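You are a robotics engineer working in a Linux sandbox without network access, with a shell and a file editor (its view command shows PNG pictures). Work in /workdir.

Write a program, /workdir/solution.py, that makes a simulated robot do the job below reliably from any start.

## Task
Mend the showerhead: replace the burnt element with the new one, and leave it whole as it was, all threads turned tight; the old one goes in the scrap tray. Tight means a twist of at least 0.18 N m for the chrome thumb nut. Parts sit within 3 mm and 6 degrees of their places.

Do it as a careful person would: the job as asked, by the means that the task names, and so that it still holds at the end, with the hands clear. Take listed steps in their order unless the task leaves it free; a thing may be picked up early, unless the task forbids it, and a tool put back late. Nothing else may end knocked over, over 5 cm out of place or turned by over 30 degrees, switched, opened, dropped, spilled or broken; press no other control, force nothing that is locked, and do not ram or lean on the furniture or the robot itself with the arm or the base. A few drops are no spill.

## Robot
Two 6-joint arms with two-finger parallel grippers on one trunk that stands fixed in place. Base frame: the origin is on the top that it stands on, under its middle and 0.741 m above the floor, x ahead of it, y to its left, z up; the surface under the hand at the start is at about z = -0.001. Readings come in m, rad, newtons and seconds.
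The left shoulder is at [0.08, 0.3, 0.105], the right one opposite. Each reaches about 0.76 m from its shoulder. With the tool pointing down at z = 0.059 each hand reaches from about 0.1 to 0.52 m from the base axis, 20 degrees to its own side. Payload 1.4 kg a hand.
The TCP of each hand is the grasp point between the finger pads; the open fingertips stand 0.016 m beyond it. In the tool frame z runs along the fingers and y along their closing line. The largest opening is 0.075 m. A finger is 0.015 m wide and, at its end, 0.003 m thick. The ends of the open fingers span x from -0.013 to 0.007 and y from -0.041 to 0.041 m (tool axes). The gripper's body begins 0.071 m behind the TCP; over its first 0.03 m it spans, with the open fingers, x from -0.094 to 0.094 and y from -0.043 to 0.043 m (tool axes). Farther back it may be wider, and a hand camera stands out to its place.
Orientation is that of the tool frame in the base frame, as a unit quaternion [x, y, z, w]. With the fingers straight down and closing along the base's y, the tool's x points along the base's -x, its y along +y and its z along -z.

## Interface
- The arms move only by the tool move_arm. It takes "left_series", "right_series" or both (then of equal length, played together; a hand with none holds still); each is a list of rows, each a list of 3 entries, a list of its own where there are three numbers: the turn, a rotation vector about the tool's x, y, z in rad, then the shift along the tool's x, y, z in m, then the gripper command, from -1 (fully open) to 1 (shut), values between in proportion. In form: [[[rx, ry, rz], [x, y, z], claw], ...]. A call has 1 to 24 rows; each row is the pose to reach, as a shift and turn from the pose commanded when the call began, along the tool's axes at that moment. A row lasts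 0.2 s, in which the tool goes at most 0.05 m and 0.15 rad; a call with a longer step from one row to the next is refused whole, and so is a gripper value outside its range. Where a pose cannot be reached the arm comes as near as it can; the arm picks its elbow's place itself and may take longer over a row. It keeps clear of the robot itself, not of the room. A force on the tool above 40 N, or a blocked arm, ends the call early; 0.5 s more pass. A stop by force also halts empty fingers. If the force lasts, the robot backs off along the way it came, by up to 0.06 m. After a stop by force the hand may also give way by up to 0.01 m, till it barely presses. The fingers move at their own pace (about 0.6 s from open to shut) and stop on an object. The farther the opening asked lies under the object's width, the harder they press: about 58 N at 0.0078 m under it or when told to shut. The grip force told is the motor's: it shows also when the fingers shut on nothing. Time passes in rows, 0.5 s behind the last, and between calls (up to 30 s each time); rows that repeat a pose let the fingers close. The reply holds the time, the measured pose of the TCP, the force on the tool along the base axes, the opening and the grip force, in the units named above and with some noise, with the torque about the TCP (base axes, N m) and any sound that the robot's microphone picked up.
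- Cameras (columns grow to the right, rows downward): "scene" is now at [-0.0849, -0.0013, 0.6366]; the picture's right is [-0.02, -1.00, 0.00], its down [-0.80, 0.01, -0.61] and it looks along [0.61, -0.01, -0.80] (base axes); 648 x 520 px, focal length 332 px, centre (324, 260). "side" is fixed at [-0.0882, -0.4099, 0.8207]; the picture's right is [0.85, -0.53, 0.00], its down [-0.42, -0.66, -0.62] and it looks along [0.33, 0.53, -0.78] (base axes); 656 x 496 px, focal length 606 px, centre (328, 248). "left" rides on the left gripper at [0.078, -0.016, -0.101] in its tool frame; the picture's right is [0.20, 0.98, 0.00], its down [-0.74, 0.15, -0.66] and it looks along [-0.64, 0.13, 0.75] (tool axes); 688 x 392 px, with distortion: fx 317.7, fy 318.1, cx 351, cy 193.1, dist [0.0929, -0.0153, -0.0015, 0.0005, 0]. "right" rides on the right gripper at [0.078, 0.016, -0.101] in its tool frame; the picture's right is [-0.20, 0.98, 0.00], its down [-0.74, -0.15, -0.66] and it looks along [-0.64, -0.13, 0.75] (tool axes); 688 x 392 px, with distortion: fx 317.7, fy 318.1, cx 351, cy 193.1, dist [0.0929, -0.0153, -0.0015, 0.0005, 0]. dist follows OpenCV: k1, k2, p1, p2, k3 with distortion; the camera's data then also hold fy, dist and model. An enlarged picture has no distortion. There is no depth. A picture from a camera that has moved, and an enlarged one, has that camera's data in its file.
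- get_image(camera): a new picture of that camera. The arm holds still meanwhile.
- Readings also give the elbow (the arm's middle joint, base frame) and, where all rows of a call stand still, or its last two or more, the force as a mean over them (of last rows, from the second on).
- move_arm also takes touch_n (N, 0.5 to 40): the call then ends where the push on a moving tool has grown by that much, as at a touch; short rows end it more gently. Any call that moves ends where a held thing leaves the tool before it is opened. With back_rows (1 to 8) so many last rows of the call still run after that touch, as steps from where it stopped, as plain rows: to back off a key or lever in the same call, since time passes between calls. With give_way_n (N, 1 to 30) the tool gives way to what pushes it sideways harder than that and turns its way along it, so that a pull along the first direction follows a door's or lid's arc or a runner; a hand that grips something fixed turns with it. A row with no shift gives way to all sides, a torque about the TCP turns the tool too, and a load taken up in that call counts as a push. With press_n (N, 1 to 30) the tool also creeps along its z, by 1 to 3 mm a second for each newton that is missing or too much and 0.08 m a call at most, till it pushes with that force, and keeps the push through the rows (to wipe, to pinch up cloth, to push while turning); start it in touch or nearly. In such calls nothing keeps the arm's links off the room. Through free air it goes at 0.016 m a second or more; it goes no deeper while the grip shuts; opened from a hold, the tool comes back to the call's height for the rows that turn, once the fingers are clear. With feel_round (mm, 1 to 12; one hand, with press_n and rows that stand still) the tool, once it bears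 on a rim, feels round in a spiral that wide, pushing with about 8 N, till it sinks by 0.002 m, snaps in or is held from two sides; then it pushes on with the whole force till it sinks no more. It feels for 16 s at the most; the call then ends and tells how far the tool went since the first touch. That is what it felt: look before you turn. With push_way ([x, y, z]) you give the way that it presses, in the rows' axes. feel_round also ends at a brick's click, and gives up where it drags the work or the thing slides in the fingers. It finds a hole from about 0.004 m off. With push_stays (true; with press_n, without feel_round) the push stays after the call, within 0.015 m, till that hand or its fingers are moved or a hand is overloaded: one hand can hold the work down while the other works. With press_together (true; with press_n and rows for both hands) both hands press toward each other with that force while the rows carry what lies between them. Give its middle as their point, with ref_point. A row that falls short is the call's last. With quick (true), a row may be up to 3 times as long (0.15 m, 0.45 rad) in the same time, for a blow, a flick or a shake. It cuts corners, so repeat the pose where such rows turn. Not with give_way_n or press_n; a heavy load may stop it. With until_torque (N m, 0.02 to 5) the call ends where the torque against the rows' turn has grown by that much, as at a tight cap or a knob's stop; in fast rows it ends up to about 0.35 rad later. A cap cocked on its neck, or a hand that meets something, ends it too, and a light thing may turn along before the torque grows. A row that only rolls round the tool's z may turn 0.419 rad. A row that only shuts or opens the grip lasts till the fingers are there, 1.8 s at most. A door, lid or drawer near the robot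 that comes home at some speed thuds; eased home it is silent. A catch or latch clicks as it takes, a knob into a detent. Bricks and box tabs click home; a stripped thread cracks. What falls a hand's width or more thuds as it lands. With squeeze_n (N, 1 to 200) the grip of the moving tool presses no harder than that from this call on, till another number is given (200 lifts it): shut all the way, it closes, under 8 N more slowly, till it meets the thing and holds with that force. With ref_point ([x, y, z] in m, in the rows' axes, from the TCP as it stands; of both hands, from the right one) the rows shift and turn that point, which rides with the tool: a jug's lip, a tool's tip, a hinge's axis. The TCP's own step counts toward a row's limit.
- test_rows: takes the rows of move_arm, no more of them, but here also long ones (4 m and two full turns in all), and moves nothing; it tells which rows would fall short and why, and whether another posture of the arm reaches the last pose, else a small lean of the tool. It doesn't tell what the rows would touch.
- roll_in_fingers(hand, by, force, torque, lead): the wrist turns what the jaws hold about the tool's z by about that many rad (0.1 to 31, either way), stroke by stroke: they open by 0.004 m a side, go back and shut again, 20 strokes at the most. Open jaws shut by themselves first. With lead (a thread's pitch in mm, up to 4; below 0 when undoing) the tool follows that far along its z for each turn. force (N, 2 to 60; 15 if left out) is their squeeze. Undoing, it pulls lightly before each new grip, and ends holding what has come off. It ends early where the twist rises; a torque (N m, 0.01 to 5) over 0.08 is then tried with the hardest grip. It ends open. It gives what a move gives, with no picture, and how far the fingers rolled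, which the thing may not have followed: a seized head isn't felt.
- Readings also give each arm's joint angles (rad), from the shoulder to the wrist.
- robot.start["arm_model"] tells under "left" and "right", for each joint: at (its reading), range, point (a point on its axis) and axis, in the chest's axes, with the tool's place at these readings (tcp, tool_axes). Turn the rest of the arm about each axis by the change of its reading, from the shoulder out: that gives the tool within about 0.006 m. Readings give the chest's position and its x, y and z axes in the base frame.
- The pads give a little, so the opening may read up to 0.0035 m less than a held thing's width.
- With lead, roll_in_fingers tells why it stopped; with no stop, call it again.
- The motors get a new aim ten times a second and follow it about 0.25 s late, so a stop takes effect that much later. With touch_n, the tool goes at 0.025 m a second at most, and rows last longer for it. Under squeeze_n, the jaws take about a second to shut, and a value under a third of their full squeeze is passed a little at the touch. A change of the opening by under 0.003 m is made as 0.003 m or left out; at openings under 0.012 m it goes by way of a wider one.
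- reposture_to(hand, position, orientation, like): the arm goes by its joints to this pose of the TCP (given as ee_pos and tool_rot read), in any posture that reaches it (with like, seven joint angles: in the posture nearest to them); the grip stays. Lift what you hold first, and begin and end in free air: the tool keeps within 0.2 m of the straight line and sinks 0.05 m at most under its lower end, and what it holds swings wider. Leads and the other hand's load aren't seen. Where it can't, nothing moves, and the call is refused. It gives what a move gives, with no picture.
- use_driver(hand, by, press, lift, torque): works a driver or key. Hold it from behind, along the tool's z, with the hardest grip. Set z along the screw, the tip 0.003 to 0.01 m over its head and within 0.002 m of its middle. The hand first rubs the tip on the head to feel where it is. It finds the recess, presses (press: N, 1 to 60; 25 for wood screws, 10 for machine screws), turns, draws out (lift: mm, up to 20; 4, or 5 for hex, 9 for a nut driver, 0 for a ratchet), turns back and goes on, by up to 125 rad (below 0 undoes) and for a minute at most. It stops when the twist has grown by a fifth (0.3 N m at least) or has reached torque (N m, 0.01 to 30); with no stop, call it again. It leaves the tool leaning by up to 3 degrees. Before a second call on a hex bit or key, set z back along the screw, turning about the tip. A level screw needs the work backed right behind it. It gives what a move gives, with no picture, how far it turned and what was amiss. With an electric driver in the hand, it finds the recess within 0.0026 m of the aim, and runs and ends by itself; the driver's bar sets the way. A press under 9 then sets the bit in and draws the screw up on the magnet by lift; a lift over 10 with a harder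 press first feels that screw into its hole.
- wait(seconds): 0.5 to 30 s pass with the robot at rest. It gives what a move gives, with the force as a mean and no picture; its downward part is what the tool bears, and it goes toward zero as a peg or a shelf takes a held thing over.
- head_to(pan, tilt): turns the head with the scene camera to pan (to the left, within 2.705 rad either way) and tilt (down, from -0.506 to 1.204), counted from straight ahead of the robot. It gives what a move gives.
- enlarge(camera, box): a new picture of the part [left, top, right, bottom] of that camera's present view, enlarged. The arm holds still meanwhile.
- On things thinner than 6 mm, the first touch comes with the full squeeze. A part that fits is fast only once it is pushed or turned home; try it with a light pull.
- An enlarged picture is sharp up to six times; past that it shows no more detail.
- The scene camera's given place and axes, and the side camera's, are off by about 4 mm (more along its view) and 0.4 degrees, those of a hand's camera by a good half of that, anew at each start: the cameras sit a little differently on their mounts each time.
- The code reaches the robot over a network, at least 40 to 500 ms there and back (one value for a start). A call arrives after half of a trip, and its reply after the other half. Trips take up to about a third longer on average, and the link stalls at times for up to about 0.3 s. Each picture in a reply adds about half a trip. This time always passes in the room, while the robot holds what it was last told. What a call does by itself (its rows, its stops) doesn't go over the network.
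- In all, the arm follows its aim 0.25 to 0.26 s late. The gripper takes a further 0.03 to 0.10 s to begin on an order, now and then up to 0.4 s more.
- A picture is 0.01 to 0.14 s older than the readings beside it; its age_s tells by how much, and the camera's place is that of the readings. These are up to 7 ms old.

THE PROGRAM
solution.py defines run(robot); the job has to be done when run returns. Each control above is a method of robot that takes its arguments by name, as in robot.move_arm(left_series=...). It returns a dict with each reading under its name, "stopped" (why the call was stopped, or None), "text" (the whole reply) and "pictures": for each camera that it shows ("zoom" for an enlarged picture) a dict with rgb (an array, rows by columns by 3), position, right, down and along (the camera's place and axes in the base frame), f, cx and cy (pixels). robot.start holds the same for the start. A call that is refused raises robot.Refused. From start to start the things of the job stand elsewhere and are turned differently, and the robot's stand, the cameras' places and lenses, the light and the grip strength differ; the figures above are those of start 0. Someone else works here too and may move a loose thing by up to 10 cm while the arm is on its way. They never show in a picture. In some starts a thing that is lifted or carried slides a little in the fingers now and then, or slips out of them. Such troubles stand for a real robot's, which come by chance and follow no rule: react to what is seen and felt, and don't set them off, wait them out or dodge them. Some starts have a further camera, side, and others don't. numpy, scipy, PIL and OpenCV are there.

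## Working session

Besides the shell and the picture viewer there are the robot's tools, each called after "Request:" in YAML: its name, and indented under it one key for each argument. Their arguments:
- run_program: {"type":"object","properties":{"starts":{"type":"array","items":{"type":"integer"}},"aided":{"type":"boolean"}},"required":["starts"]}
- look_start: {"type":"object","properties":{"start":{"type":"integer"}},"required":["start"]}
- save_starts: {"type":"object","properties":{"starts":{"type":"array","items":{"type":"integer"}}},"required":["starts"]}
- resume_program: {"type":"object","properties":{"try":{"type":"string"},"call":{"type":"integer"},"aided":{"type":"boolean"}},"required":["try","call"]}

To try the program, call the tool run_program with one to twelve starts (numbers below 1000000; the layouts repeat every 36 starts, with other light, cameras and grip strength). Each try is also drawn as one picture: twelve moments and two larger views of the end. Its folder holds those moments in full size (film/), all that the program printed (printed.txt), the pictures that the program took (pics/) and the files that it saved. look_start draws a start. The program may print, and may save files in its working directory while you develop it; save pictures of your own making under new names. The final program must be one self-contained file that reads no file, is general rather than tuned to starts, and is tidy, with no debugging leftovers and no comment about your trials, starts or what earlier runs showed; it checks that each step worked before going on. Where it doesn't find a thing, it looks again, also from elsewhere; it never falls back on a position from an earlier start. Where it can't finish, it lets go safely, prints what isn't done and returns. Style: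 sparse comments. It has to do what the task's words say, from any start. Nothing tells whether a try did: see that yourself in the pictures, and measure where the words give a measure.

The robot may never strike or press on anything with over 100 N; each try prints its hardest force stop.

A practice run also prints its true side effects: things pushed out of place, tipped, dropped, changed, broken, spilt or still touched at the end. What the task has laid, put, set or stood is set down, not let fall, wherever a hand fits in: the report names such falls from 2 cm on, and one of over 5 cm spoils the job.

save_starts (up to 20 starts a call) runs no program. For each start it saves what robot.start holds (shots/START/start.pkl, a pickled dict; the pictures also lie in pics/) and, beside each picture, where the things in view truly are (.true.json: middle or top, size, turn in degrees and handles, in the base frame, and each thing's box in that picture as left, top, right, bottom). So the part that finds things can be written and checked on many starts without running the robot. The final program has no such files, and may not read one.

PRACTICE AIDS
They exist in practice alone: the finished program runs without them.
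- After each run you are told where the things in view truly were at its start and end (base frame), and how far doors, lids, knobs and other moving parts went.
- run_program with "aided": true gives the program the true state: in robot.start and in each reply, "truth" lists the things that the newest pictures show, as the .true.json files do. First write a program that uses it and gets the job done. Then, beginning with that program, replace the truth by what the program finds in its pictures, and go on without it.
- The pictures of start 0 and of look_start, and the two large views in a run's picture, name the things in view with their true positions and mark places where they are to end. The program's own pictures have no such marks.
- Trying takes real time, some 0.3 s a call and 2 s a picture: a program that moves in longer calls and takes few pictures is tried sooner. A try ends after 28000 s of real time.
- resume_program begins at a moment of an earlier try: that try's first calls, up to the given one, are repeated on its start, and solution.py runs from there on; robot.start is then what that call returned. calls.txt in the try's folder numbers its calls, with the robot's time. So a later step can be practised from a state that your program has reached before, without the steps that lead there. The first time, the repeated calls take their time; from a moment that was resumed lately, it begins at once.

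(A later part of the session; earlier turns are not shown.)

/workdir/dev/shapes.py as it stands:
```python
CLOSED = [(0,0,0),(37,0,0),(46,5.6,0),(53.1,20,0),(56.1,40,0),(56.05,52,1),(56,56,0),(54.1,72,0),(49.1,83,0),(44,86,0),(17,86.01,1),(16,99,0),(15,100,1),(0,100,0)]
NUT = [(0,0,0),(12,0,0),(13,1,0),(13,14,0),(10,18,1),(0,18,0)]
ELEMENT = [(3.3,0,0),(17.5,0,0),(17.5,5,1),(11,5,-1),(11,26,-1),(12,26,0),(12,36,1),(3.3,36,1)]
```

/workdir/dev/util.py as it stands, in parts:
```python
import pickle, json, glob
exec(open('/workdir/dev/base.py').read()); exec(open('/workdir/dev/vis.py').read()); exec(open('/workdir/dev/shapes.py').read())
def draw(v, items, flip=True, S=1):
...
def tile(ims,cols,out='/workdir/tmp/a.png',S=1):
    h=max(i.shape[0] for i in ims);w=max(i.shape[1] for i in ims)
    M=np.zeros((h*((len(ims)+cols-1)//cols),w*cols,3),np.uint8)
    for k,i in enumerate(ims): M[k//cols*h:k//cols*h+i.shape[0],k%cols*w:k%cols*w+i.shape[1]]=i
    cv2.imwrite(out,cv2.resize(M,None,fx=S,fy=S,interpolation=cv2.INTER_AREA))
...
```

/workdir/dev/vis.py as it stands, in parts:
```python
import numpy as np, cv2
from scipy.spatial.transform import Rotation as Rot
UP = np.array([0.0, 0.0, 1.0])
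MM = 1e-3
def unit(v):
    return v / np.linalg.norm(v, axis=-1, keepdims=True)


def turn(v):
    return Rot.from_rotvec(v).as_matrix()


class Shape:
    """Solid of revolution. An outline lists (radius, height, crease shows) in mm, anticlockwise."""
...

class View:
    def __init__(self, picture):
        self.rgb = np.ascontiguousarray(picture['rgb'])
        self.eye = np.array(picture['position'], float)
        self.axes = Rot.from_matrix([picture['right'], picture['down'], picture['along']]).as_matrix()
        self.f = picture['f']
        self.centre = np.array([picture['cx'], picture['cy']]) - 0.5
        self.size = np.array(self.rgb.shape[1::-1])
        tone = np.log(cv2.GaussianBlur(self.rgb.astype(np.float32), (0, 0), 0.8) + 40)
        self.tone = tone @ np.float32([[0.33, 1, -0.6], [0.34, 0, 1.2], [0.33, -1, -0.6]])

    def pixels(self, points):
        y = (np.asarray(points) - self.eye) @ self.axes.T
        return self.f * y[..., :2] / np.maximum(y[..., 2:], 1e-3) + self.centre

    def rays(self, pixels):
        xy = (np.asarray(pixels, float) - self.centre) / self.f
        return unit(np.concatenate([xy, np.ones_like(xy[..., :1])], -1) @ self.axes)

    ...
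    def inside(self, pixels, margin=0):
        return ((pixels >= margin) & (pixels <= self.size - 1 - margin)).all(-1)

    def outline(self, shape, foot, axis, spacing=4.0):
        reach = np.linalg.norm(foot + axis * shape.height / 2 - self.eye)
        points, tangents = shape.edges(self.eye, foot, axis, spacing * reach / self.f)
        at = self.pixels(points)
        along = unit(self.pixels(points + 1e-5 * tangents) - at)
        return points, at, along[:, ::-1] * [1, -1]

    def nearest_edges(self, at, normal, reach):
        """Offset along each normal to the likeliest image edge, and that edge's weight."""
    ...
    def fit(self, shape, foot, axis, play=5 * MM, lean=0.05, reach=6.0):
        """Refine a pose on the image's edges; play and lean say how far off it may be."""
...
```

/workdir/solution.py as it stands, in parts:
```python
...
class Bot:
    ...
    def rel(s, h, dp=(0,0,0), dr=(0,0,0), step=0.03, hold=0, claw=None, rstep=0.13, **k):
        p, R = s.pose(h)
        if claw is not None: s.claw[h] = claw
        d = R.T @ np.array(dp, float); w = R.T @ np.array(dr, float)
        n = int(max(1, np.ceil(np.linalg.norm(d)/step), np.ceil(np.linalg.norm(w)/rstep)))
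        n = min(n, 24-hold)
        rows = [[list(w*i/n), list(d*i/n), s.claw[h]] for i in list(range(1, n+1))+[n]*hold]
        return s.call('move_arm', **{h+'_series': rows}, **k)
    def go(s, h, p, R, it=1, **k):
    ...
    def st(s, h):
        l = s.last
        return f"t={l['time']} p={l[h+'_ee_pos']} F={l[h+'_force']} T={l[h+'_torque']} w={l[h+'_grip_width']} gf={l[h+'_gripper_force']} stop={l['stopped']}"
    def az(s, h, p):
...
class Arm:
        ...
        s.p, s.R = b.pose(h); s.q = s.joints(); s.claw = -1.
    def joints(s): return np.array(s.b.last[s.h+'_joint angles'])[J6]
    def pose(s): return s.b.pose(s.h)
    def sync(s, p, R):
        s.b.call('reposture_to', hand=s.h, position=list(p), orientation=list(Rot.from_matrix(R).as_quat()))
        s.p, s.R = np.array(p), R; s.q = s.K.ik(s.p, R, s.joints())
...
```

View /workdir/tmp/a.png

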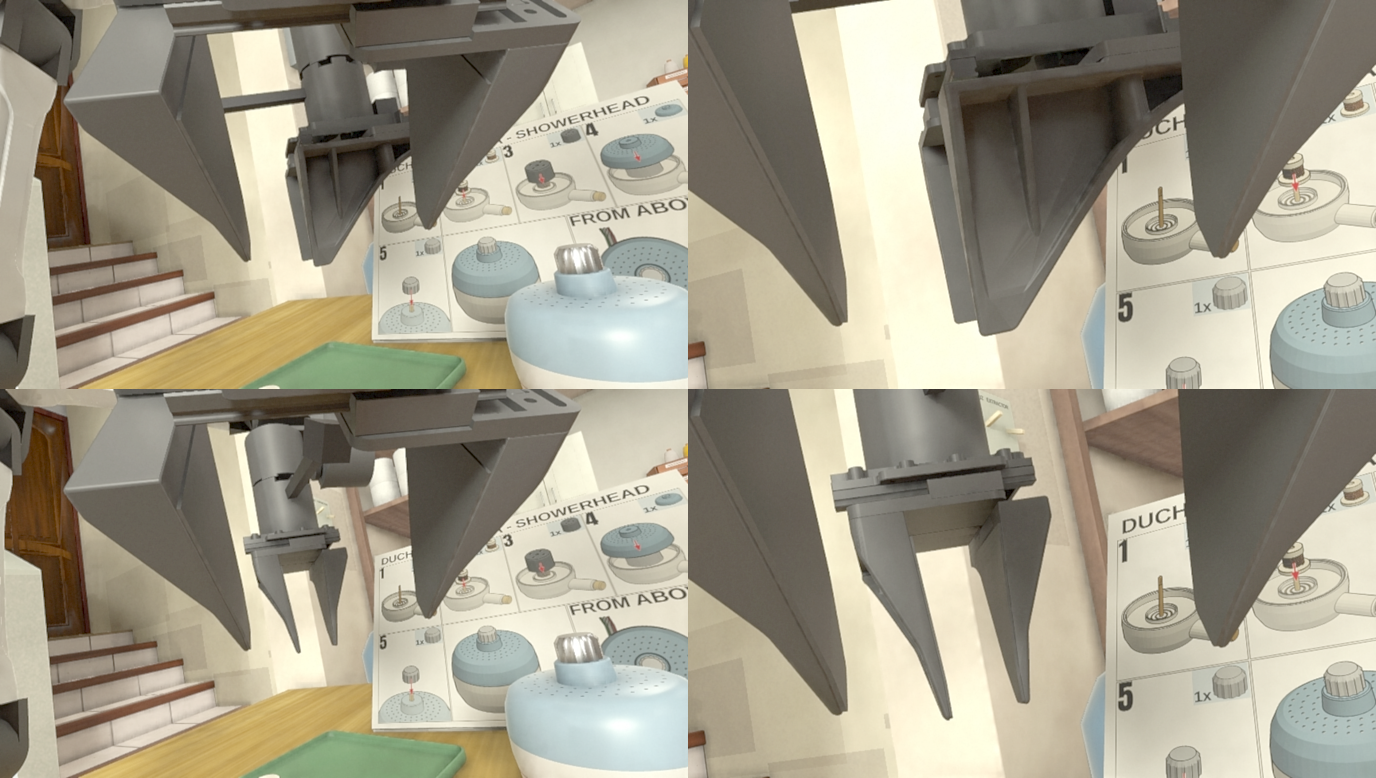

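View /workdir/tmp/b.png

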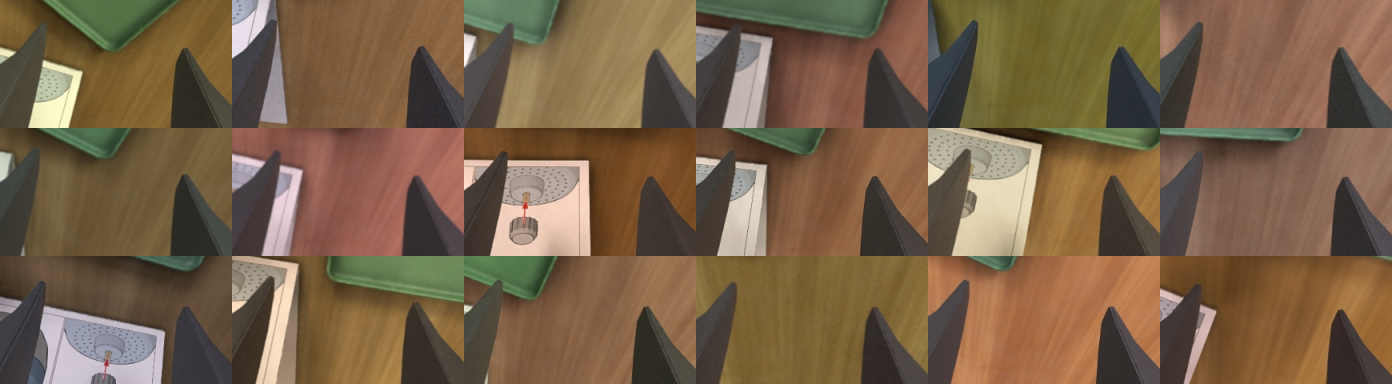

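```bash
cd /workdir && cat > tmp/g3.py <<'E'
exec(open('dev/util.py').read())
from scipy.optimize import least_squares
obs=[]
for s in range(18):
    st=pickle.load(open(f'shots/{s}/start.pkl','rb'))
    for h in ('left','right'):
        p=dict(st['pictures'][h]); m=st['arm_model'][h]; R=Rot.from_matrix(np.array(m['tool_axes']).T).as_matrix()
        K=np.array([[p['f'],0,p['cx']-.5],[0,p['fy'],p['cy']-.5],[0,0,1]]); K2=np.array([[636,0,343.5],[0,636,195.5],[0,0,1]])
        mx,my=cv2.initUndistortRectifyMap(K,np.array(p['dist']),None,K2,(688,392),cv2.CV_32FC1)
        q=dict(rgb=cv2.remap(p['rgb'],mx,my,cv2.INTER_CUBIC),f=636,cx=344,cy=196,position=R.T@(p['position']-st[h+'_ee_pos']))
        for k in('right','down','along'): q[k]=R.T@p[k]
        obs.append([View(q),np.zeros(3),h])
for h in('left','right'): print(h,np.mean([o[0].eye for o in obs if o[2]==h],0),np.mean([o[0].axes for o in obs if o[2]==h],0).ravel())
def poly(x): return np.array([(x[0],37.5,0),(x[1],37.5,x[2]),(x[3],37.5,x[2]),(x[3],x[4],x[2]),(x[3],x[5],4)])*MM
def pts(x):
    P=poly(x); A=[];T=[]
    for sg in(1,-1):
        for i,n in enumerate((14,8,3,14)):
            t=(np.arange(n)+.5)/n; A.append((P[i]+np.outer(t,P[i+1]-P[i]))*[1,sg,1]); T.append(np.tile(unit(P[i+1]-P[i])*[1,sg,1],(n,1)))
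    return np.vstack(A),np.vstack(T)
x=np.array([-15,-5,16,7,39.5,42.])
def nm_(v,P,T):
    at=v.pixels(P); al=unit(v.pixels(P+1e-5*T)-at); return at,al[:,::-1]*[1,-1]
P,T=pts(x)
for o in obs:
    v=o[0]; t=cv2.GaussianBlur(v.tone,(0,0),2); gx=cv2.Sobel(t,-1,1,0);gy=cv2.Sobel(t,-1,0,1); best=(-1,)
    _,n=nm_(v,P,T)
    G=np.stack(np.meshgrid(*[np.arange(-9,9.1,.75)]*3),-1).reshape(-1,1,3)*MM
    at=np.round(v.pixels(P+G)).astype(int).clip(0,[687,391]); e=np.linalg.norm(gx[at[...,1],at[...,0]]*n[:,:1]+gy[at[...,1],at[...,0]]*n[:,1:],axis=-1)
    o[1]=G[np.minimum(e,.4).sum(1).argmax(),0]
for width in(5,4,3,2,2,2):
    P,T=pts(x); C=[]
    for v,t,h in obs:
        at,n=nm_(v,P+t,T); off,w=v.nearest_edges(at,n,width); C.append((at+n*off[:,None],n,np.sqrt(w)))
    def f(y):
        P,_=pts(y[:6]); ts=y[6:].reshape(-1,3)
        return np.concatenate([((o[0].pixels(P+t*MM)-c[0])*c[1]).sum(1)*c[2] for o,t,c in zip(obs,ts,C)]+[ts.ravel()/5,ts.mean(0)*10])
    r=least_squares(f,np.r_[x,np.ravel([o[1] for o in obs])/MM],loss='soft_l1'); x=r.x[:6]
    for o,t in zip(obs,r.x[6:].reshape(-1,3)): o[1]=t*MM
    print(x.round(2),np.median(abs(r.fun)))
ts=np.array([o[0].axes@o[1] for o in obs])/MM; print('cam frame sd',ts.std(0),abs(ts).max(0))
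ims=[]
for v,t,h in obs[8:12]:
    im=v.rgb[...,::-1].copy()
    for a in v.pixels(pts(x)[0]+t): cv2.circle(im,tuple(np.round(a*16).astype(int)),10,(0,0,255),-1,cv2.LINE_AA,4)
    ims.append(im[30:260,80:620])
tile(ims,2)
E
python3 tmp/g3.py
```

```text
left [ 0.0785 -0.0154 -0.1006] [ 0.2028  0.9792 -0.     -0.7385  0.153  -0.6566 -0.643   0.1332  0.7542]
right [ 0.0782  0.0169 -0.1002] [-0.203   0.9792 -0.0001 -0.7386 -0.1531 -0.6566 -0.6429 -0.1332  0.7543]
[-17.65  -4.72  14.83   6.32  40.16  42.12] 0.20779499782876426
[-17.82  -4.57  14.85   6.3   40.18  42.15] 0.184715165996739
[-17.83  -4.55  14.86   6.29  40.18  42.15] 0.18663397687533656
[-17.83  -4.55  14.86   6.29  40.18  42.15] 0.18657249287259445
[-17.83  -4.55  14.86   6.29  40.18  42.15] 0.18744141485771987
[-17.83  -4.55  14.86   6.29  40.18  42.15] 0.1867943395442954
cam frame sd [1.411  1.1461 2.5849] [4.9562 3.086  5.7325]
```

View /workdir/tmp/a.png

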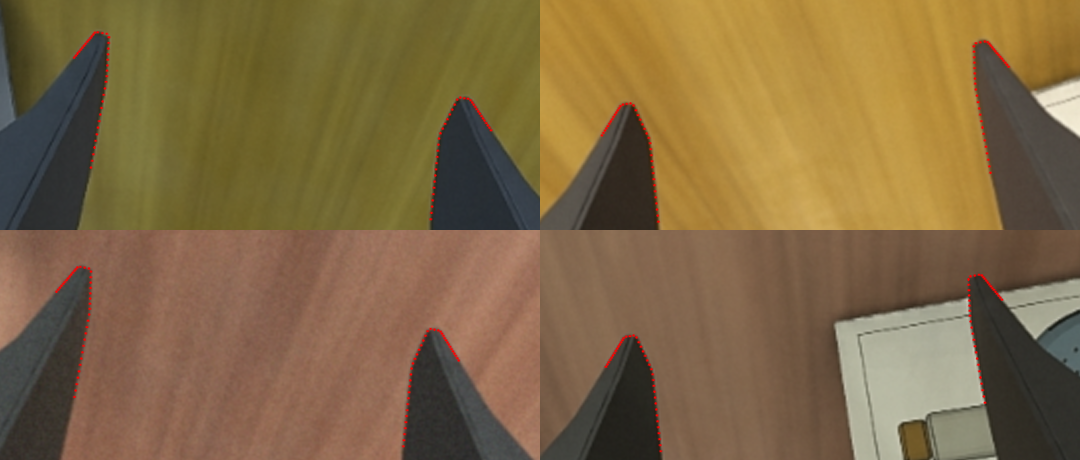

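```bash
cd /workdir
python3 - <<'E'
s=open('/workdir/dev/vis.py').read()
s=s.replace('''class View:
    def __init__(self, picture):
        self.rgb = np.ascontiguousarray(picture['rgb'])
        self.eye = np.array(picture['position'], float)
        self.axes = Rot.from_matrix([picture['right'], picture['down'], picture['along']]).as_matrix()
''','''class Fingertips:
    """Outline of the open fingers as the hand's camera sees it, in the tool frame."""

    height = 0.0
    CORNERS = np.array([(-17.8, 37.5, 0), (-4.55, 37.5, 14.86), (6.3, 37.5, 14.86), (6.3, 40.2, 14.86),
                        (6.3, 42.15, 4)]) * MM

    def edges(self, eye, foot, axis, spacing):
        points, tangents = [], []
        for corners in (self.CORNERS, self.CORNERS * [1, -1, 1]):
            for a, b, n in zip(corners, corners[1:], (14, 8, 4, 14)):
                points.append(a + np.outer((np.arange(n) + 0.5) / n, b - a))
                tangents.append(np.tile(unit(b - a), (n, 1)))
        return foot + np.vstack(points), np.vstack(tangents)


def camera_pose(picture):
    axes = Rot.from_matrix([picture['right'], picture['down'], picture['along']]).as_matrix()
    return np.array(picture['position'], float), axes


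class View:
    """An undistorted picture, with its camera's pose corrected by a turn and a shift."""

    def __init__(self, picture, spin=np.eye(3), shift=np.zeros(3)):
        self.rgb = np.ascontiguousarray(picture['rgb'])
        eye, axes = camera_pose(picture)
        self.eye, self.axes = spin @ eye + shift, axes @ spin.T
''')
s+='''
    def search(self, shape, foot, axis, play, lean=0.05, depths=(0.0,)):
        """Slide the outline over the image, within play of foot, and fit the best matches."""
        shrink, ways = 3, 12
        lift = axis * shape.height / 2
        reach = np.linalg.norm(foot + lift - self.eye)
        n = int(play / reach * self.f / shrink) + 1
        tone = cv2.resize(self.tone, None, fx=1 / shrink, fy=1 / shrink, interpolation=cv2.INTER_AREA)
        gx, gy = cv2.Sobel(tone, -1, 1, 0) / 8, cv2.Sobel(tone, -1, 0, 1) / 8
        maps = []
        for angle in np.arange(ways) * np.pi / ways:
            across = ((gx * np.cos(angle) + gy * np.sin(angle)) ** 2).sum(2)
            skew = ((gy * np.cos(angle) - gx * np.sin(angle)) ** 2).sum(2)
            match = (across / (across + 9 * skew + 0.04 ** 2)).astype(np.float32)
            maps.append(np.pad(cv2.GaussianBlur(match, (0, 0), 1), 2 * n + 2, constant_values=0.1))
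        guesses = []
        for depth in depths:
            centre = self.eye + (foot + lift - self.eye) * (1 + depth / reach)
            _, at, normal = self.outline(shape, centre - lift, axis, 6)
            ok = self.inside(at, -n * shrink)
            cells = np.round((at[ok] + 0.5) / shrink - 0.5).astype(int) + n + 2
            way = np.round(np.arctan2(normal[ok, 1], normal[ok, 0]) / np.pi * ways).astype(int) % ways
            votes = np.zeros((2 * n + 1, 2 * n + 1), np.float32)
            for (x, y), k in zip(cells, way):
                votes += maps[k][y:y + 2 * n + 1, x:x + 2 * n + 1] / len(way)
            for y, x in np.argwhere((votes == cv2.dilate(votes, np.ones((5, 5)))) & (votes > 0.8 * votes.max())):
                ray = self.rays(self.pixels(centre) + shrink * np.array([x - n, y - n]))
                guesses.append((votes[y, x], self.eye + ray * (reach + depth) - lift))
        starts = [guess for _, guess in sorted(guesses, key=lambda g: -g[0])[:4]] + [foot]
        return max((self.fit(shape, start, axis, min(play, 10 * MM), lean) for start in starts), key=lambda r: r[2])
'''
open('/workdir/dev/vis.py','w').write(s)
E
cat > dev/arm.py <<'E'


class Trouble(Exception):
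    pass


def turn_between(a, b):
    """Rotation vector from orientation a to orientation b, in base axes."""
    return Rot.from_matrix(b @ a.T).as_rotvec()


def hand_axes(heading, tilt):
    """Tool orientation with a level closing line and the fingers tilted from straight down toward heading."""
    return turn([0, 0, heading]) @ turn([0, -tilt, 0]) @ np.diag([-1.0, 1.0, -1.0])


def level(angle):
    return np.array([np.cos(angle), np.sin(angle), 0.0])


class Link:
    """The robot and its newest readings."""

    def __init__(self, robot):
        self.robot = robot
        self.state = dict(robot.start)

    def call(self, name, **arguments):
        reply = getattr(self.robot, name)(**arguments)
        self.state.update(reply)
        return reply

    def enlarge(self, camera, pinhole, point, radius):
        """Enlarged picture of a ball given in the camera's axes."""
        size = np.array(pinhole['rgb'].shape[1::-1], float)
        depth = max(point[2], 0.03)
        half = size * np.clip(pinhole['f'] * radius / depth / size[1], 0.07, 0.5)
        middle = np.clip(pinhole['f'] * point[:2] / depth + [pinhole['cx'], pinhole['cy']], half, size - half)
        box = np.r_[middle - half, middle + half].round(1).clip(0, np.r_[size, size])
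        return self.call('enlarge', camera=camera, box=box.tolist())['pictures']['zoom']


class Arm:
    """One arm. Poses are true poses: joint readings corrected by the calibration."""

    JOINTS = [0, 1, 3, 4, 5, 6]
    FRICTION = np.array([7, 22, 18, 25, 21, 16]) * 1e-3
    OPEN = 75 * MM

    def __init__(self, link, side):
        self.link, self.side = link, side
        model = link.state['arm_model'][side]
        chest = np.array(link.state['chest position'])
        self.zero, self.limits, self.axes, points = (np.array(model[k])[self.JOINTS]
                                                     for k in ('at', 'range', 'axis', 'point'))
        self.axes, self.points = unit(self.axes), points + chest
        self.tool = np.array(model['tcp']) + chest, Rot.from_matrix(np.transpose(model['tool_axes'])).as_matrix()
        self.base = self.points[0] * [1, 1, 0]
        self.pinhole = link.state['pictures'][side]
        eye, axes = camera_pose(self.pinhole)
        self.eye, self.sight = (eye - self.read('ee_pos')) @ self.tool[1], axes @ self.tool[1]
        self.mount = np.zeros(3)
        self.error = np.zeros(8)
        self.drag = np.array([-self.FRICTION, self.FRICTION])
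        self.goal = self.zero.copy()
        self.sent = self.tool
        self.width = self.OPEN

    def read(self, name):
        return np.array(self.link.state[f'{self.side}_{name}'])

    def chain(self, q):
        spin, shift, axes, points = np.eye(3), np.zeros(3), [], []
        for axis, point, step in zip(self.axes, self.points, turn(self.axes * (q - self.zero)[:, None])):
            axes.append(spin @ axis)
            points.append(spin @ point + shift)
            spin, shift = spin @ step, shift + spin @ (point - step @ point)
        return spin @ self.tool[0] + shift, spin @ self.tool[1], np.array(axes), np.array(points)

    def jacobian(self, q, tip=np.zeros(3)):
        p, _, axes, points = self.chain(q)
        return np.vstack([np.cross(axes, p + tip - points).T, axes.T])

    def flex(self, q):
        """Joint offsets, and sag under the arm's weight."""
        p, _, axes, points = self.chain(q)
        masses = [(1.2, points[2], 2), (1.0, points[3], 3), (0.9, (2 * points[5] + p) / 3, 6)]
        load = sum(m * np.cross(axes, at - points)[:, 2] * (np.arange(6) < n) for m, at, n in masses) * -9.8
        return self.error[:6] + load * np.repeat(self.error[6:], 3)

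    def true_pose(self, q):
        return self.chain(q + self.flex(q))[:2]

    def solve(self, p, R, seed=None, margin=0.03):
        """Joint readings that give this pose, or None."""
        q = np.array(self.goal if seed is None else seed)
        for _ in range(40):
            p1, R1 = self.true_pose(q)
            miss = np.r_[p - p1, turn_between(R1, R)]
            if np.abs(miss).max() < 2e-5:
                return q if np.all((q > self.limits[:, 0] + margin) & (q < self.limits[:, 1] - margin)) else None
            jac = self.jacobian(q)
            step = np.linalg.solve(jac.T @ jac + 1e-5 * np.eye(6), jac.T @ miss)
            q += step * min(1, 0.4 / np.abs(step).max())
        return None

    def joints(self):
        """Joint readings, sharpened by the finer reading of the TCP."""
        q = self.read('joint angles')[self.JOINTS]
        return q + np.linalg.pinv(self.jacobian(q)[:3]) @ (self.read('ee_pos') - self.chain(q)[0])

    def pose(self):
        return self.true_pose(self.joints())

    def aim(self):
        return self.true_pose(self.goal)

    def heading(self, point):
        return np.arctan2(*(point - self.base)[1::-1])

    def correction(self, q):
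        """Turn and shift from the camera's pose as read to its true one."""
        (p0, R0), (p1, R1) = self.chain(q)[:2], self.true_pose(q)
        return R1 @ R0.T, p1 + R1 @ self.mount - R1 @ R0.T @ p0

    def picture(self, point, radius):
        p, R = self.pose()
        return self.link.enlarge(self.side, self.pinhole, self.sight @ ((point - p) @ R - self.eye - self.mount), radius)

    def look(self, point, radius):
        return View(self.picture(point, radius), *self.correction(self.joints()))

    def find_mount(self):
        """Find how the camera sits on the hand from the open fingers in its view."""
        p, R = self.chain(self.joints())[:2]
        view = View(self.picture(self.pose()[0], 40 * MM), R.T, -p @ R)
        shift, _, score = view.search(Fingertips(), np.zeros(3), UP, 8 * MM, 1e-5, np.arange(-9, 10, 3) * MM)
        if score > 0.4:
            self.mount = -shift
        return score

    def play(self, path, **options):
        for i in range(0, len(path), 24):
            poses = [self.chain(q)[:2] for q in path[i:i + 24]]
            p0, R0 = self.sent
            claw = float(1 - 2 * self.width / self.OPEN)
            rows = [[(turn_between(R0, R) @ R0).tolist(), ((p - p0) @ R0).tolist(), claw] for p, R in poses]
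            reply = self.link.call('move_arm', **{f'{self.side}_series': rows}, **options)
            self.sent = poses[-1]
            if reply['stopped']:
                return reply['stopped']
        return None

    def resume_at(self, q):
        """Make the commanded pose known again."""
        p, R = self.chain(q)[:2]
        self.link.call('reposture_to', hand=self.side, position=p.tolist(),
                       orientation=Rot.from_matrix(R).as_quat().tolist(), like=np.insert(q, 2, 0).tolist())
        self.goal, self.sent = q, (p, R)

    def line(self, p, R, pace, spin=0.11):
        p0, R0 = self.aim()
        swing = turn_between(R0, R)
        n = int(max(np.linalg.norm(p - p0) / pace, np.linalg.norm(swing) / spin)) + 1
        path = [self.goal]
        for t in np.arange(1, n + 1) / n:
            path.append(self.solve(p0 + t * (p - p0), turn(t * swing) @ R0, path[-1], 0.0))
            if path[-1] is None:
                raise Trouble(f'the {self.side} arm cannot reach {np.round(p, 3)}')
        return path

    def follow(self, path, **options):
        """Run a joint path, leading each joint by its friction, and come to rest in the middle of the dead band."""
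        rows, lead, middle = [], np.zeros(6), self.drag.mean(0)
        for before, q in zip(path, path[1:]):
            wanted = np.clip((q - before) * (len(path) - 1) / 0.004, -1, 1)
            lead += np.clip(wanted - lead, -0.5, 0.5)
            rows.append(q + middle + lead * (self.drag[1] - middle))
        rows += [path[-1] + middle + wanted * (self.drag[1] - middle)] * 4 + [path[-1] + middle]
        self.goal = path[-1]
        return self.play(rows, **options)

    def move(self, p, R=None, pace=30 * MM, **options):
        return self.follow(self.line(p, self.aim()[1] if R is None else R, pace), **options)

    def trim(self, tolerance=1 * MM, tip=np.zeros(3), tries=10):
        """Nudge the fewest joints past their friction till the point TCP + tip is where it is aimed."""
        weight = np.array([1, 1, 0.6, 0.06, 0.06, 0.02])
        for _ in range(tries):
            q = self.joints()
            jac = self.jacobian(q, tip) * weight[:, None]
            miss = jac @ (self.goal - q)
            if np.linalg.norm(miss) < tolerance:
                return True
            plans = []
            for used in itertools.islice(itertools.product((0, 1), repeat=6), 1, None):
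                step = np.linalg.lstsq(jac * used, miss, rcond=None)[0] * used
                scatter = 0.002 ** 2 * ((jac * used) ** 2).sum()
                plans.append((((jac @ step - miss) ** 2).sum() + scatter, step))
            step = min(plans, key=lambda plan: plan[0])[1]
            way = (step > 0).astype(int), np.arange(6)
            middle = q + step + self.drag.mean(0)
            self.play([np.where(step != 0, q + step + self.drag[way], middle)] * 5 + [middle])
            self.drag[way] += 0.7 * (step != 0) * (q + step - self.joints()) + 0.001 * np.sign(step) * (abs(self.joints() - q) < abs(step) / 3)
            self.drag = self.drag.clip(np.outer([-2, 0.2], self.FRICTION), np.outer([-0.2, 2], self.FRICTION))
        return False

    def place(self, p, R=None, tolerance=1 * MM, pace=30 * MM):
        self.move(p, R, pace)
        return self.trim(tolerance)

    def fingers(self, width, force=None):
        self.width = width
        rows = [[[0, 0, 0], [0, 0, 0], float(1 - 2 * width / self.OPEN)]] * 3
        self.link.call('move_arm', **{f'{self.side}_series': rows}, **({'squeeze_n': force} if force else {}))
        return float(self.read('grip_width'))
E
sed -i 's/^import numpy as np, cv2$/import itertools\nimport numpy as np, cv2\nfrom scipy.optimize import least_squares/' dev/vis.py
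cat > dev/hooks0.py <<'E'

import pickle, time
np.set_printoptions(precision=4, suppress=True, linewidth=200)
def note(*a):
    with open('dbg.txt','a') as f: print(*a, file=f)
TRUTH={}; NCALL=[0]
_call=Link.call
def call(self,name,**k):
    r=_call(self,name,**k); NCALL[0]+=1
    for t in r.get('truth',[]): TRUTH[t['name']]=t
    if r['stopped']: note('STOP',NCALL[0],r['stopped'])
    for key in r:
        if 'sound' in key or 'hear' in key or 'short' in key: note('MSG',NCALL[0],key,r[key])
    return r
Link.call=call
def st(a): return f"#{NCALL[0]} t={a.link.state['time']} p={(a.pose()[0]*1000).round(1)} miss={((a.pose()[0]-a.aim()[0])*1000).round(1)} {np.degrees(turn_between(a.aim()[1],a.pose()[1])).round(1)} F={a.read('force')} T={a.read('torque')} w={a.read('grip_width')} gf={a.read('gripper_force')}"
def tr(*keys): return ' | '.join(f"{k}:{t['centre']} y{t['yaw']} t{t['tilt']}" for k in keys for n,t in TRUTH.items() if k in n)
E
cat > dev/cal.py <<'E'

HEAD=Shape(CLOSED)
def calibrate(arms, foot):
    obs=[]
    for arm in arms:
        home=arm.aim(); sg=1 if arm.side=='right' else -1
        note('mount',arm.find_mount(),arm.mount*1000)
        guess=foot.copy(); play=0.05
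        for da,dist,z,tilt in [(0,.19,.24,28),(-.5,.2,.13,50),(-.45,.14,.2,25),(.4,.14,.21,30),(0,.125,.185,30)]:
            a=arm.heading(foot)+sg*da; R=hand_axes(a,np.radians(tilt))
            p=foot-dist*level(a)+z*UP-R@arm.eye
            if arm.solve(p,R) is None: note('skip'); continue
            arm.move(p,R)
            pic=arm.picture(foot+.06*UP,.075); q=arm.joints(); S,t=arm.correction(q)
            v=View(pic,S,t); f,ax,sc=v.search(HEAD,foot,UP,play,.08,np.arange(-2,3)*play/4); play=.015
            note(arm.side,'cal',((f-foot)*1000).round(1),np.degrees(ax[:2]).round(2),round(sc,2))
            obs.append((arm,q,(f+.07*ax-t)@S,ax@S))
            def res(x):
                for i,a in enumerate(arms): a.error=x[8*i:8*i+8]
                r=[x[:16]/np.tile([.03,.02,.02,.05,.05,.05,.002,.01],2),x[16:]/.002]
                for a,q,c,ax in obs:
                    S,t=a.correction(q); r+=[(S@c+t-foot-.07*UP-x[16:])/.0007,(S@ax)[:2]/.005]
                return np.concatenate(r)
            r=least_squares(res,np.zeros(19),x_scale=.01); res(r.x)
        note((r.x*1000).round(1)); 
        arm.move(arm.aim()[0]+.03*UP); arm.move(*home)
    note(r.fun[19:].reshape(-1,5).round(1))
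    return foot+r.x[16:]
def setup(robot):
    link=Link(robot)
    for t in robot.start['truth']: TRUTH[t['name']]=t
    L,Rr=Arm(link,'left'),Arm(link,'right')
    for a in (L,Rr): a.resume_at(a.solve(a.base+[.3,0,.17],hand_axes(0,.4)))
    foot=calibrate([Rr,L],np.array(TRUTH['chrome thumb nut']['centre'])-.109*UP)
    return link,L,Rr,foot
E
cat > dev/e5.py <<'E'

def run(robot):
    link,L,Rr,foot=setup(robot)
    R=hand_axes(L.heading(foot),np.radians(30)); rng=np.random.default_rng(0)
    for i in range(8):
        p=foot+[0,0,.16]+rng.normal(size=3)*(.01 if i%2==0 else .001) if i%2==0 else p+rng.normal(size=3)*.001
        L.move(p,R); note('move',st(L))
        for k in range(10):
            if L.trim(.4*MM,tries=1): break
            note('   ',((L.pose()[0]-p)*1000).round(1),((L.joints()-L.goal)*1000).round(1))
        note((L.drag*1000).round(0).ravel())
E
cat dev/vis.py dev/shapes.py dev/arm.py dev/hooks0.py dev/cal.py dev/e5.py > solution.py
```

```text
(no output)
```

Request:
run_program:
  starts: [6]
  aided: true

```text
start 6: the program ran to its end; ended at 211 s after 107 calls; force stops 0; side effects: none; picture: runs/009_start6/film.png
truly, at the start (base frame, m): shower head body middle [0.273, -0.012, 0.052], turned -106.0 degrees; pale blue spray plate middle [0.281, 0.015, 0.07], turned -106.0 degrees; new element middle [0.281, 0.213, 0.019], turned 70.0 degrees; chrome thumb nut middle [0.281, 0.015, 0.106], turned -106.0 degrees; scrap tray inside top [0.312, -0.269, 0.001], turned -58.0 degrees; scrap tray middle [0.312, -0.269, 0.003], turned -58.0 degrees; shower parts tray middle [0.302, 0.242, 0.003], turned -107.0 degrees; shower head leaflet middle [0.582, 0.006, 0.129], turned -86.0 degrees
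truly, at the end (base frame, m): shower head body middle [0.273, -0.012, 0.052], turned -106.0 degrees; pale blue spray plate middle [0.281, 0.015, 0.07], turned -106.0 degrees; new element middle [0.281, 0.213, 0.019], turned 70.0 degrees; chrome thumb nut middle [0.281, 0.015, 0.106], turned -106.0 degrees; scrap tray inside top [0.312, -0.269, 0.001], turned -58.0 degrees; scrap tray middle [0.312, -0.269, 0.003], turned -58.0 degrees; shower parts tray middle [0.302, 0.242, 0.003], turned -107.0 degrees; shower head leaflet middle [0.582, 0.006, 0.129], turned -86.0 degrees
```

```bash
cd /workdir && cat runs/009_start6/dbg.txt
```

```text
mount 0.8287640252872782 [ 4.326  -2.1162 -0.5347]
right cal [ -6.9 -33.4 -14.1] [3.63 3.55] 0.7
right cal [ 0.7  2.6 -2. ] [0.32 0.28] 0.73
right cal [ 0.6  0.8 -0.9] [0.04 0.34] 0.7
right cal [ 3.1  0.5 -1.3] [ 0.14 -0.09] 0.68
right cal [-0.7  1.7 -1.8] [0.06 0.07] 0.68
[ 38.8 -25.1   2.9 -79.4  -7.8 -33.7   1.8  -8.4  -0.   -0.   -0.    0.    0.    0.    0.   -0.    1.6   1.5  -1.4]
mount 0.816269098238914 [-3.3468  0.5103  1.813 ]
left cal [-5.1 -0.2 -0. ] [1.27 0.19] 0.67
left cal [ 2.3  3.4 -2.4] [ 0.23 -1.32] 0.69
left cal [ 3.8  2.1 -1.1] [-0.12 -0.13] 0.67
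left cal [ 0.7  0.5 -1.2] [0.51 0.31] 0.65
left cal [ 1.3  0.4 -1.6] [-0.14  0.11] 0.63
[ 37.4 -25.3   1.6 -78.2  -7.8 -33.9   1.8  -8.4  12.1 -11.5  14.8 -23.   32.1  17.9   0.5   4.5   2.    1.1  -1.1]
[[ 0.5 -0.8  0.2 -0.5 -0.3]
 [ 0.6  2.  -1.2 -0.1 -0.7]
 [-0.7  0.1  0.3  0.2  1. ]
 [ 1.9 -1.6  0.3  0.4 -0.4]
 [-2.   0.6  0.1  0.2  0.1]
 [-0.4 -0.1  0.  -0.2 -0.1]
 [-0.5 -0.2  0.2  0.2 -0.7]
 [ 1.7  1.1  0.2 -0.7 -0.6]
 [ 0.1 -0.1  0.2  1.2  1. ]
 [-0.8 -0.7 -0.5 -0.4  0.3]]
move #29 t=56.8 p=[284.3  15.6 160.9] miss=[ 0.1  0.8 -1.4] [ 0.6  0.2 -0.1] F=[ 0.8 -0.6  1.1] T=[0.   0.03 0.03] w=0.075 gf=0.1
    [ 0.4 -0.4  0.2] [-0.   3.  -4.2  2.1  2.6  9.5]
    [-0.8  1.1 -0.6] [-0.5  3.5 -4.3 10.7  0.8  6.5]
    [-0.  -0.2 -0. ] [ 0.5  3.2 -4.2  4.   2.4  8.6]
[ -7. -22. -18. -24. -21. -15.   7.  22.  18.  21.  21.  14.]
move #33 t=64.7 p=[284.2  14.6 162.3] miss=[-0.1  0.3 -0.4] [0.1 0.2 0.4] F=[-1.1  0.2 -1.3] T=[-0.01  0.    0.03] w=0.075 gf=0.0
    [-0.1  0.3 -0.4] [-0.1  1.2 -0.7  2.5  1.9  5.9]
    [ 0.1  0.5 -0.4] [-0.3  1.1 -0.7  2.6  2.   1.9]
    [-0.1  0.3 -0.4] [-0.4  1.2 -0.7  2.5  2.   8.9]
    [-0.   0.4 -0.4] [-0.2  1.2 -0.7  2.5  1.9  3.9]
    [-0.1  0.4 -0.4] [-0.2  1.1 -0.6  2.7  1.9  5.9]
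    [ 0.9  0.7 -0.1] [-2.8  0.2  0.1 -0.1  2.2  3.8]
    [ 0.4  0.3 -0.1] [-3.7  0.8 -0.7  0.8 -6.4 -6.3]
    [ 0.   0.  -0.2] [-2.3  1.  -0.6  0.7 -5.  -1.1]
[ -7. -22. -18. -23. -22. -12.   7.  22.  18.  21.  21.  15.]
move #42 t=82.4 p=[295.7  25.4 148.5] miss=[-0.3 -0.2 -0.3] [ 0.2 -0.   0. ] F=[ 0.9 -0.3  0.6] T=[0.01 0.03 0.01] w=0.075 gf=0.2
    [-0.5 -0.4 -0.3] [ 4.3  1.7 -1.2  1.4  4.7 -3. ]
    [-0.3 -0.3 -0.4] [ 4.9  1.9 -1.1  1.4 11.4 11.1]
    [-0.1 -0.1 -0.4] [ 4.4  1.9 -1.1  1.4 11.7 10. ]
    [-0.1 -0.1 -0.4] [ 4.3  1.9 -1.1  1.4 11.7 11. ]
    [ 0.   0.  -0.4] [ 4.   1.9 -1.1  1.4 11.8 11. ]
    [ 0.   0.  -0.4] [ 4.   1.9 -1.1  1.4 11.8 11. ]
    [-0.2 -0.1 -0.3] [ 3.9  1.6 -1.1  1.6 11.9 17. ]
    [ 0.   0.  -0.4] [ 4.1  1.9 -1.1  1.4 11.8 10. ]
    [-0.2 -0.1 -0.4] [ 4.6  1.7 -1.   1.6 11.6 10.1]
    [-0.2 -0.1 -0.4] [ 4.6  1.7 -1.   1.6 11.6 10.1]
[ -7. -22. -18. -23. -22. -14.   7.  22.  18.  21.  21.  16.]
move #53 t=104.0 p=[295.8  25.6 148.5] miss=[ 1.1  0.6 -0.4] [ 0.3 -0.1  0.6] F=[ 0.5 -0.9 -0.4] T=[0.01 0.01 0.02] w=0.075 gf=0.1
    [ 0.4 -0.6 -0.4] [-1.3  3.9 -2.9  0.5 -4.3 -2.7]
    [ 0.2 -0.7 -0.4] [-0.4  3.8 -2.8  0.6 -4.2 -4.7]
    [-0.9  0.1 -1. ] [ 0.8  3.9 -2.4  6.  -4.8 -9.6]
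    [-0.3  0.6 -1. ] [ 1.   3.9 -2.5  5.9  4.1  4.4]
    [-0.6  0.3 -0.9] [ 2.3  3.7 -2.6  5.9  4.4  4.3]
    [-0.7 -0.1 -0.5] [ 3.6  3.3 -3.3  5.4  4.7  2.3]
    [ 0.4 -0.7  0. ] [ 3.7  3.7 -4.3  1.2  9.7 11.3]
    [ 0.1  0.3 -0.3] [ 3.2  3.9 -4.6  5.8 10.   6.2]
    [ 0.1  0.2 -0.3] [ 2.9  4.  -4.7  5.6  9.1  7.2]
    [-0.2 -0.  -0.3] [ 3.   3.4 -3.9  4.8  9.  14.2]
[ -7. -22. -27. -22. -19. -13.   7.  22.  18.  20.  19.  13.]
move #64 t=125.9 p=[260.   15.7 142.4] miss=[ 0.3  1.8 -1.1] [-0.1  0.1 -0.2] F=[ 0.5  0.5 -1.5] T=[ 0.    0.   -0.01] w=0.075 gf=0.1
    [ 1.8  0.1 -0.6] [ -9.1  -3.1   7.8 -12.5 -14.  -13.9]
    [ 0.6 -0.  -0.6] [  0.1  -4.8   9.4 -11.7   3.3   2. ]
    [ 0.8  0.  -0.6] [ -1.7  -4.7   9.4 -11.7   3.3  11. ]
    [-0.  -0.3 -0.7] [-1.1 -3.6  8.2 -9.8 -5.  -4.9]
    [-0.3 -0.5 -0.7] [  0.8  -4.2   8.9 -10.6  -4.   -7.9]
    [-0.1 -0.3 -0.7] [ -0.8  -4.3   9.  -10.5  -4.2  -2.9]
    [ 0.3 -0.1 -0.7] [ -1.7  -4.1   8.9 -10.7  -4.8  -8. ]
    [-0.2 -0.5 -0.7] [  0.3  -4.    8.8 -10.8  -3.8  -5. ]
    [ 0.4 -0.2 -0.5] [ -1.5  -4.3   8.5 -10.9  -5.3 -11.8]
    [ 0.2 -0.4 -0.5] [ -0.9  -4.2   8.4 -11.   -5.2  -9.9]
[ -7. -23. -27. -19. -20. -14.   7.  22.  18.  23.  22.  15.]
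move #75 t=147.5 p=[259.4  13.1 142.6] miss=[ 0.4 -0.3 -0.5] [-0.4 -0.1 -0.2] F=[-0.3  0.8 -0.9] T=[-0.03 -0.02 -0.03] w=0.075 gf=0.2
    [ 0.5 -0.2 -0.5] [ -2.7  -3.6   7.6 -10.1  -5.3  -5.6]
    [ 0.6 -0.1 -0.4] [-4.5 -3.9  7.5 -9.9 -6.4  1.5]
    [ 0.3 -0.3 -0.4] [ -4.5  -3.9   7.5 -10.  -12.3 -12.5]
    [ 0.3 -0.3 -0.4] [ -4.5  -3.9   7.5 -10.  -12.3 -12.5]
    [ 0.4 -0.3 -0.5] [ -4.7  -3.5   7.5 -10.2 -12.3 -12.6]
    [ 0.7  0.1 -0.5] [ -6.   -3.8   7.7  -9.8 -12.1 -12.6]
    [ 0.4 -0.1 -0.5] [ -5.5  -3.9   7.8  -9.7 -12.4  -9.5]
    [ 0.2 -0.2 -0.6] [ -5.6  -3.9   7.8  -9.6 -12.3  -3.6]
    [ 0.5  0.  -0.5] [ -5.5  -3.9   7.8  -9.7 -12.4 -12.5]
    [ 0.3 -0.1 -0.5] [ -5.3  -4.    7.8  -9.6 -12.5  -9.5]
[ -7. -23. -27. -19. -20. -13.   7.  22.  18.  28.  22.  14.]
move #86 t=169.3 p=[287.1  26.8 154.3] miss=[ 0.   0.2 -0.3] [0.2 0.3 0. ] F=[ 1.3 -1.3  1.3] T=[ 0.03 -0.02  0.03] w=0.075 gf=0.0
    [-0.2  0.1 -0.4] [-0.1  5.3 -5.9  7.5 -0.7 -0.1]
    [-0.1  0.1 -0.4] [-0.3  5.4 -6.   7.3 -0.6 -0.1]
    [ 0.3  0.4 -0.4] [-1.6  5.4 -6.   7.2 -1.  -2. ]
    [ 0.3  0.4 -0.4] [-2.1  5.9 -6.6  7.8 -0.7  2.9]
    [-0.3 -0.1 -0.4] [-1.8  5.5 -6.   7.3 -7.9 -9. ]
    [-0.2 -0.  -0.4] [ -1.9   5.5  -6.    7.3  -7.8 -11. ]
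    [-0.1  0.1 -0.4] [ -1.7   5.8  -6.5   8.   -7.9 -16. ]
    [-0.7 -0.7 -0.5] [ 0.2  6.1 -6.2  6.7 -7.9 -9. ]
    [ 0.   0.1 -0.7] [-1.2  6.2 -5.8  7.  -3.1 -4. ]
    [ 0.   0.3 -0.6] [-1.5  5.7 -5.7  7.5 -3.  -4. ]
[ -7. -25. -27. -19. -19. -13.   7.  22.  18.  28.  25.  15.]
move #97 t=191.0 p=[287.4  26.9 153.9] miss=[-1.   1.  -1.1] [ 0.3  0.3 -0.2] F=[-0.5 -0.8  0.5] T=[-0.01  0.01  0.06] w=0.075 gf=0.1
    [-1.   0.4 -0.9] [ 1.7  0.3  1.6  2.4 -0.6 -4.1]
    [ 1.2 -0.9  0.2] [ 1.4 -0.1  1.4 -7.6  6.6  4.8]
    [-1.2  2.1 -1.3] [0.7 0.3 1.5 9.3 6.9 9.8]
    [-0.4 -0.4 -0.3] [ 3.2  0.2  1.  -1.1  4.6  2.8]
    [-0.4 -0.2 -0.3] [ 4.   0.   1.1 -0.8  5.2 -2.3]
    [-0.5 -0.4 -0.3] [ 3.6  0.1  1.1 -0.9  7.4 11.6]
    [-0.3 -0.3 -0.3] [ 4.   0.2  1.  -1.   7.2  2.7]
    [-0.2 -0.2 -0.3] [ 3.3  0.1  1.1 -1.   6.6  2.8]
    [-0.2 -0.2 -0.3] [ 3.3  0.1  1.1 -1.   6.6  2.8]
    [ 0.   0.1 -0.3] [ 3.8  0.   1.1 -0.9  7.3 -4.4]
[ -7. -25. -27. -18. -21. -15.   7.  22.  18.  20.  25.  14.]
```

```bash
cd /workdir && python3 - <<'E'
s=open('dev/arm.py').read()
s=s.replace("scatter = 0.002 ** 2 * ((jac * used) ** 2).sum()","scatter = ((jac * used * self.SCATTER) ** 2).sum()")
s=s.replace("    OPEN = 75 * MM\n","    SCATTER = np.array([1, 1.2, 1.2, 1.5, 1.5, 10]) * 1e-3\n    OPEN = 75 * MM\n")
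open('dev/arm.py','w').write(s)
E
cat > dev/e6.py <<'E'

def run(robot):
    link,L,Rr,foot=setup(robot)
    a=Rr.heading(foot); R=hand_axes(a,np.radians(50)); Rr.move(foot-.28*level(a)+.12*UP-R@Rr.eye,R)
    a=L.heading(foot); tilt=np.radians(30)
    def at(h,z): return foot+z*UP-3*MM*level(a+h), hand_axes(a+h,tilt)
    note([L.solve(*at(h,.125)) is not None for h in np.arange(-1.4,1.41,.2)])
    L.move(*at(0,.15)); L.fingers(.045); L.move(*at(-.6,.14)); L.place(*at(-.6,.1195),pace=.01)
    note(st(L)); Rr.look(foot+.11*UP,.03)
    L.fingers(0,30); note(st(L)); Rr.look(foot+.11*UP,.03); note(tr('nut','body','plate'))
    for h in np.r_[np.arange(-.56,-.3,.04),np.arange(-.2,.61,.2)]:
        L.move(*at(h,.1195)); note(round(h,2),st(L)); Rr.look(foot+.08*UP,.07); note('      ',tr('nut','body','plate'))
    note(link.state['text'])
E
cat dev/vis.py dev/shapes.py dev/arm.py dev/hooks0.py dev/cal.py dev/e6.py > solution.py
```

```text
(no output)
```

Request:
run_program:
  starts: [6]
  aided: true

```text
start 6: the program ran to its end; ended at 99 s after 60 calls; force stops 0; side effects: sh nut is still touched; picture: runs/010_start6/film.png
truly, at the start (base frame, m): shower head body middle [0.273, -0.012, 0.052], turned -106.0 degrees; pale blue spray plate middle [0.281, 0.015, 0.07], turned -106.0 degrees; new element middle [0.281, 0.213, 0.019], turned 70.0 degrees; chrome thumb nut middle [0.281, 0.015, 0.106], turned -106.0 degrees; scrap tray inside top [0.312, -0.269, 0.001], turned -58.0 degrees; scrap tray middle [0.312, -0.269, 0.003], turned -58.0 degrees; shower parts tray middle [0.302, 0.242, 0.003], turned -107.0 degrees; shower head leaflet middle [0.582, 0.006, 0.129], turned -86.0 degrees
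truly, at the end (base frame, m): shower head body middle [0.303, -0.003, 0.052], turned -37.0 degrees; pale blue spray plate middle [0.281, 0.014, 0.07], turned -37.0 degrees; new element middle [0.281, 0.213, 0.019], turned 70.0 degrees; chrome thumb nut middle [0.281, 0.014, 0.106], turned -37.0 degrees; scrap tray middle [0.312, -0.269, 0.003], turned -58.0 degrees; shower parts tray middle [0.302, 0.242, 0.003], turned -107.0 degrees; shower head leaflet middle [0.582, 0.006, 0.129], turned -86.0 degrees
```

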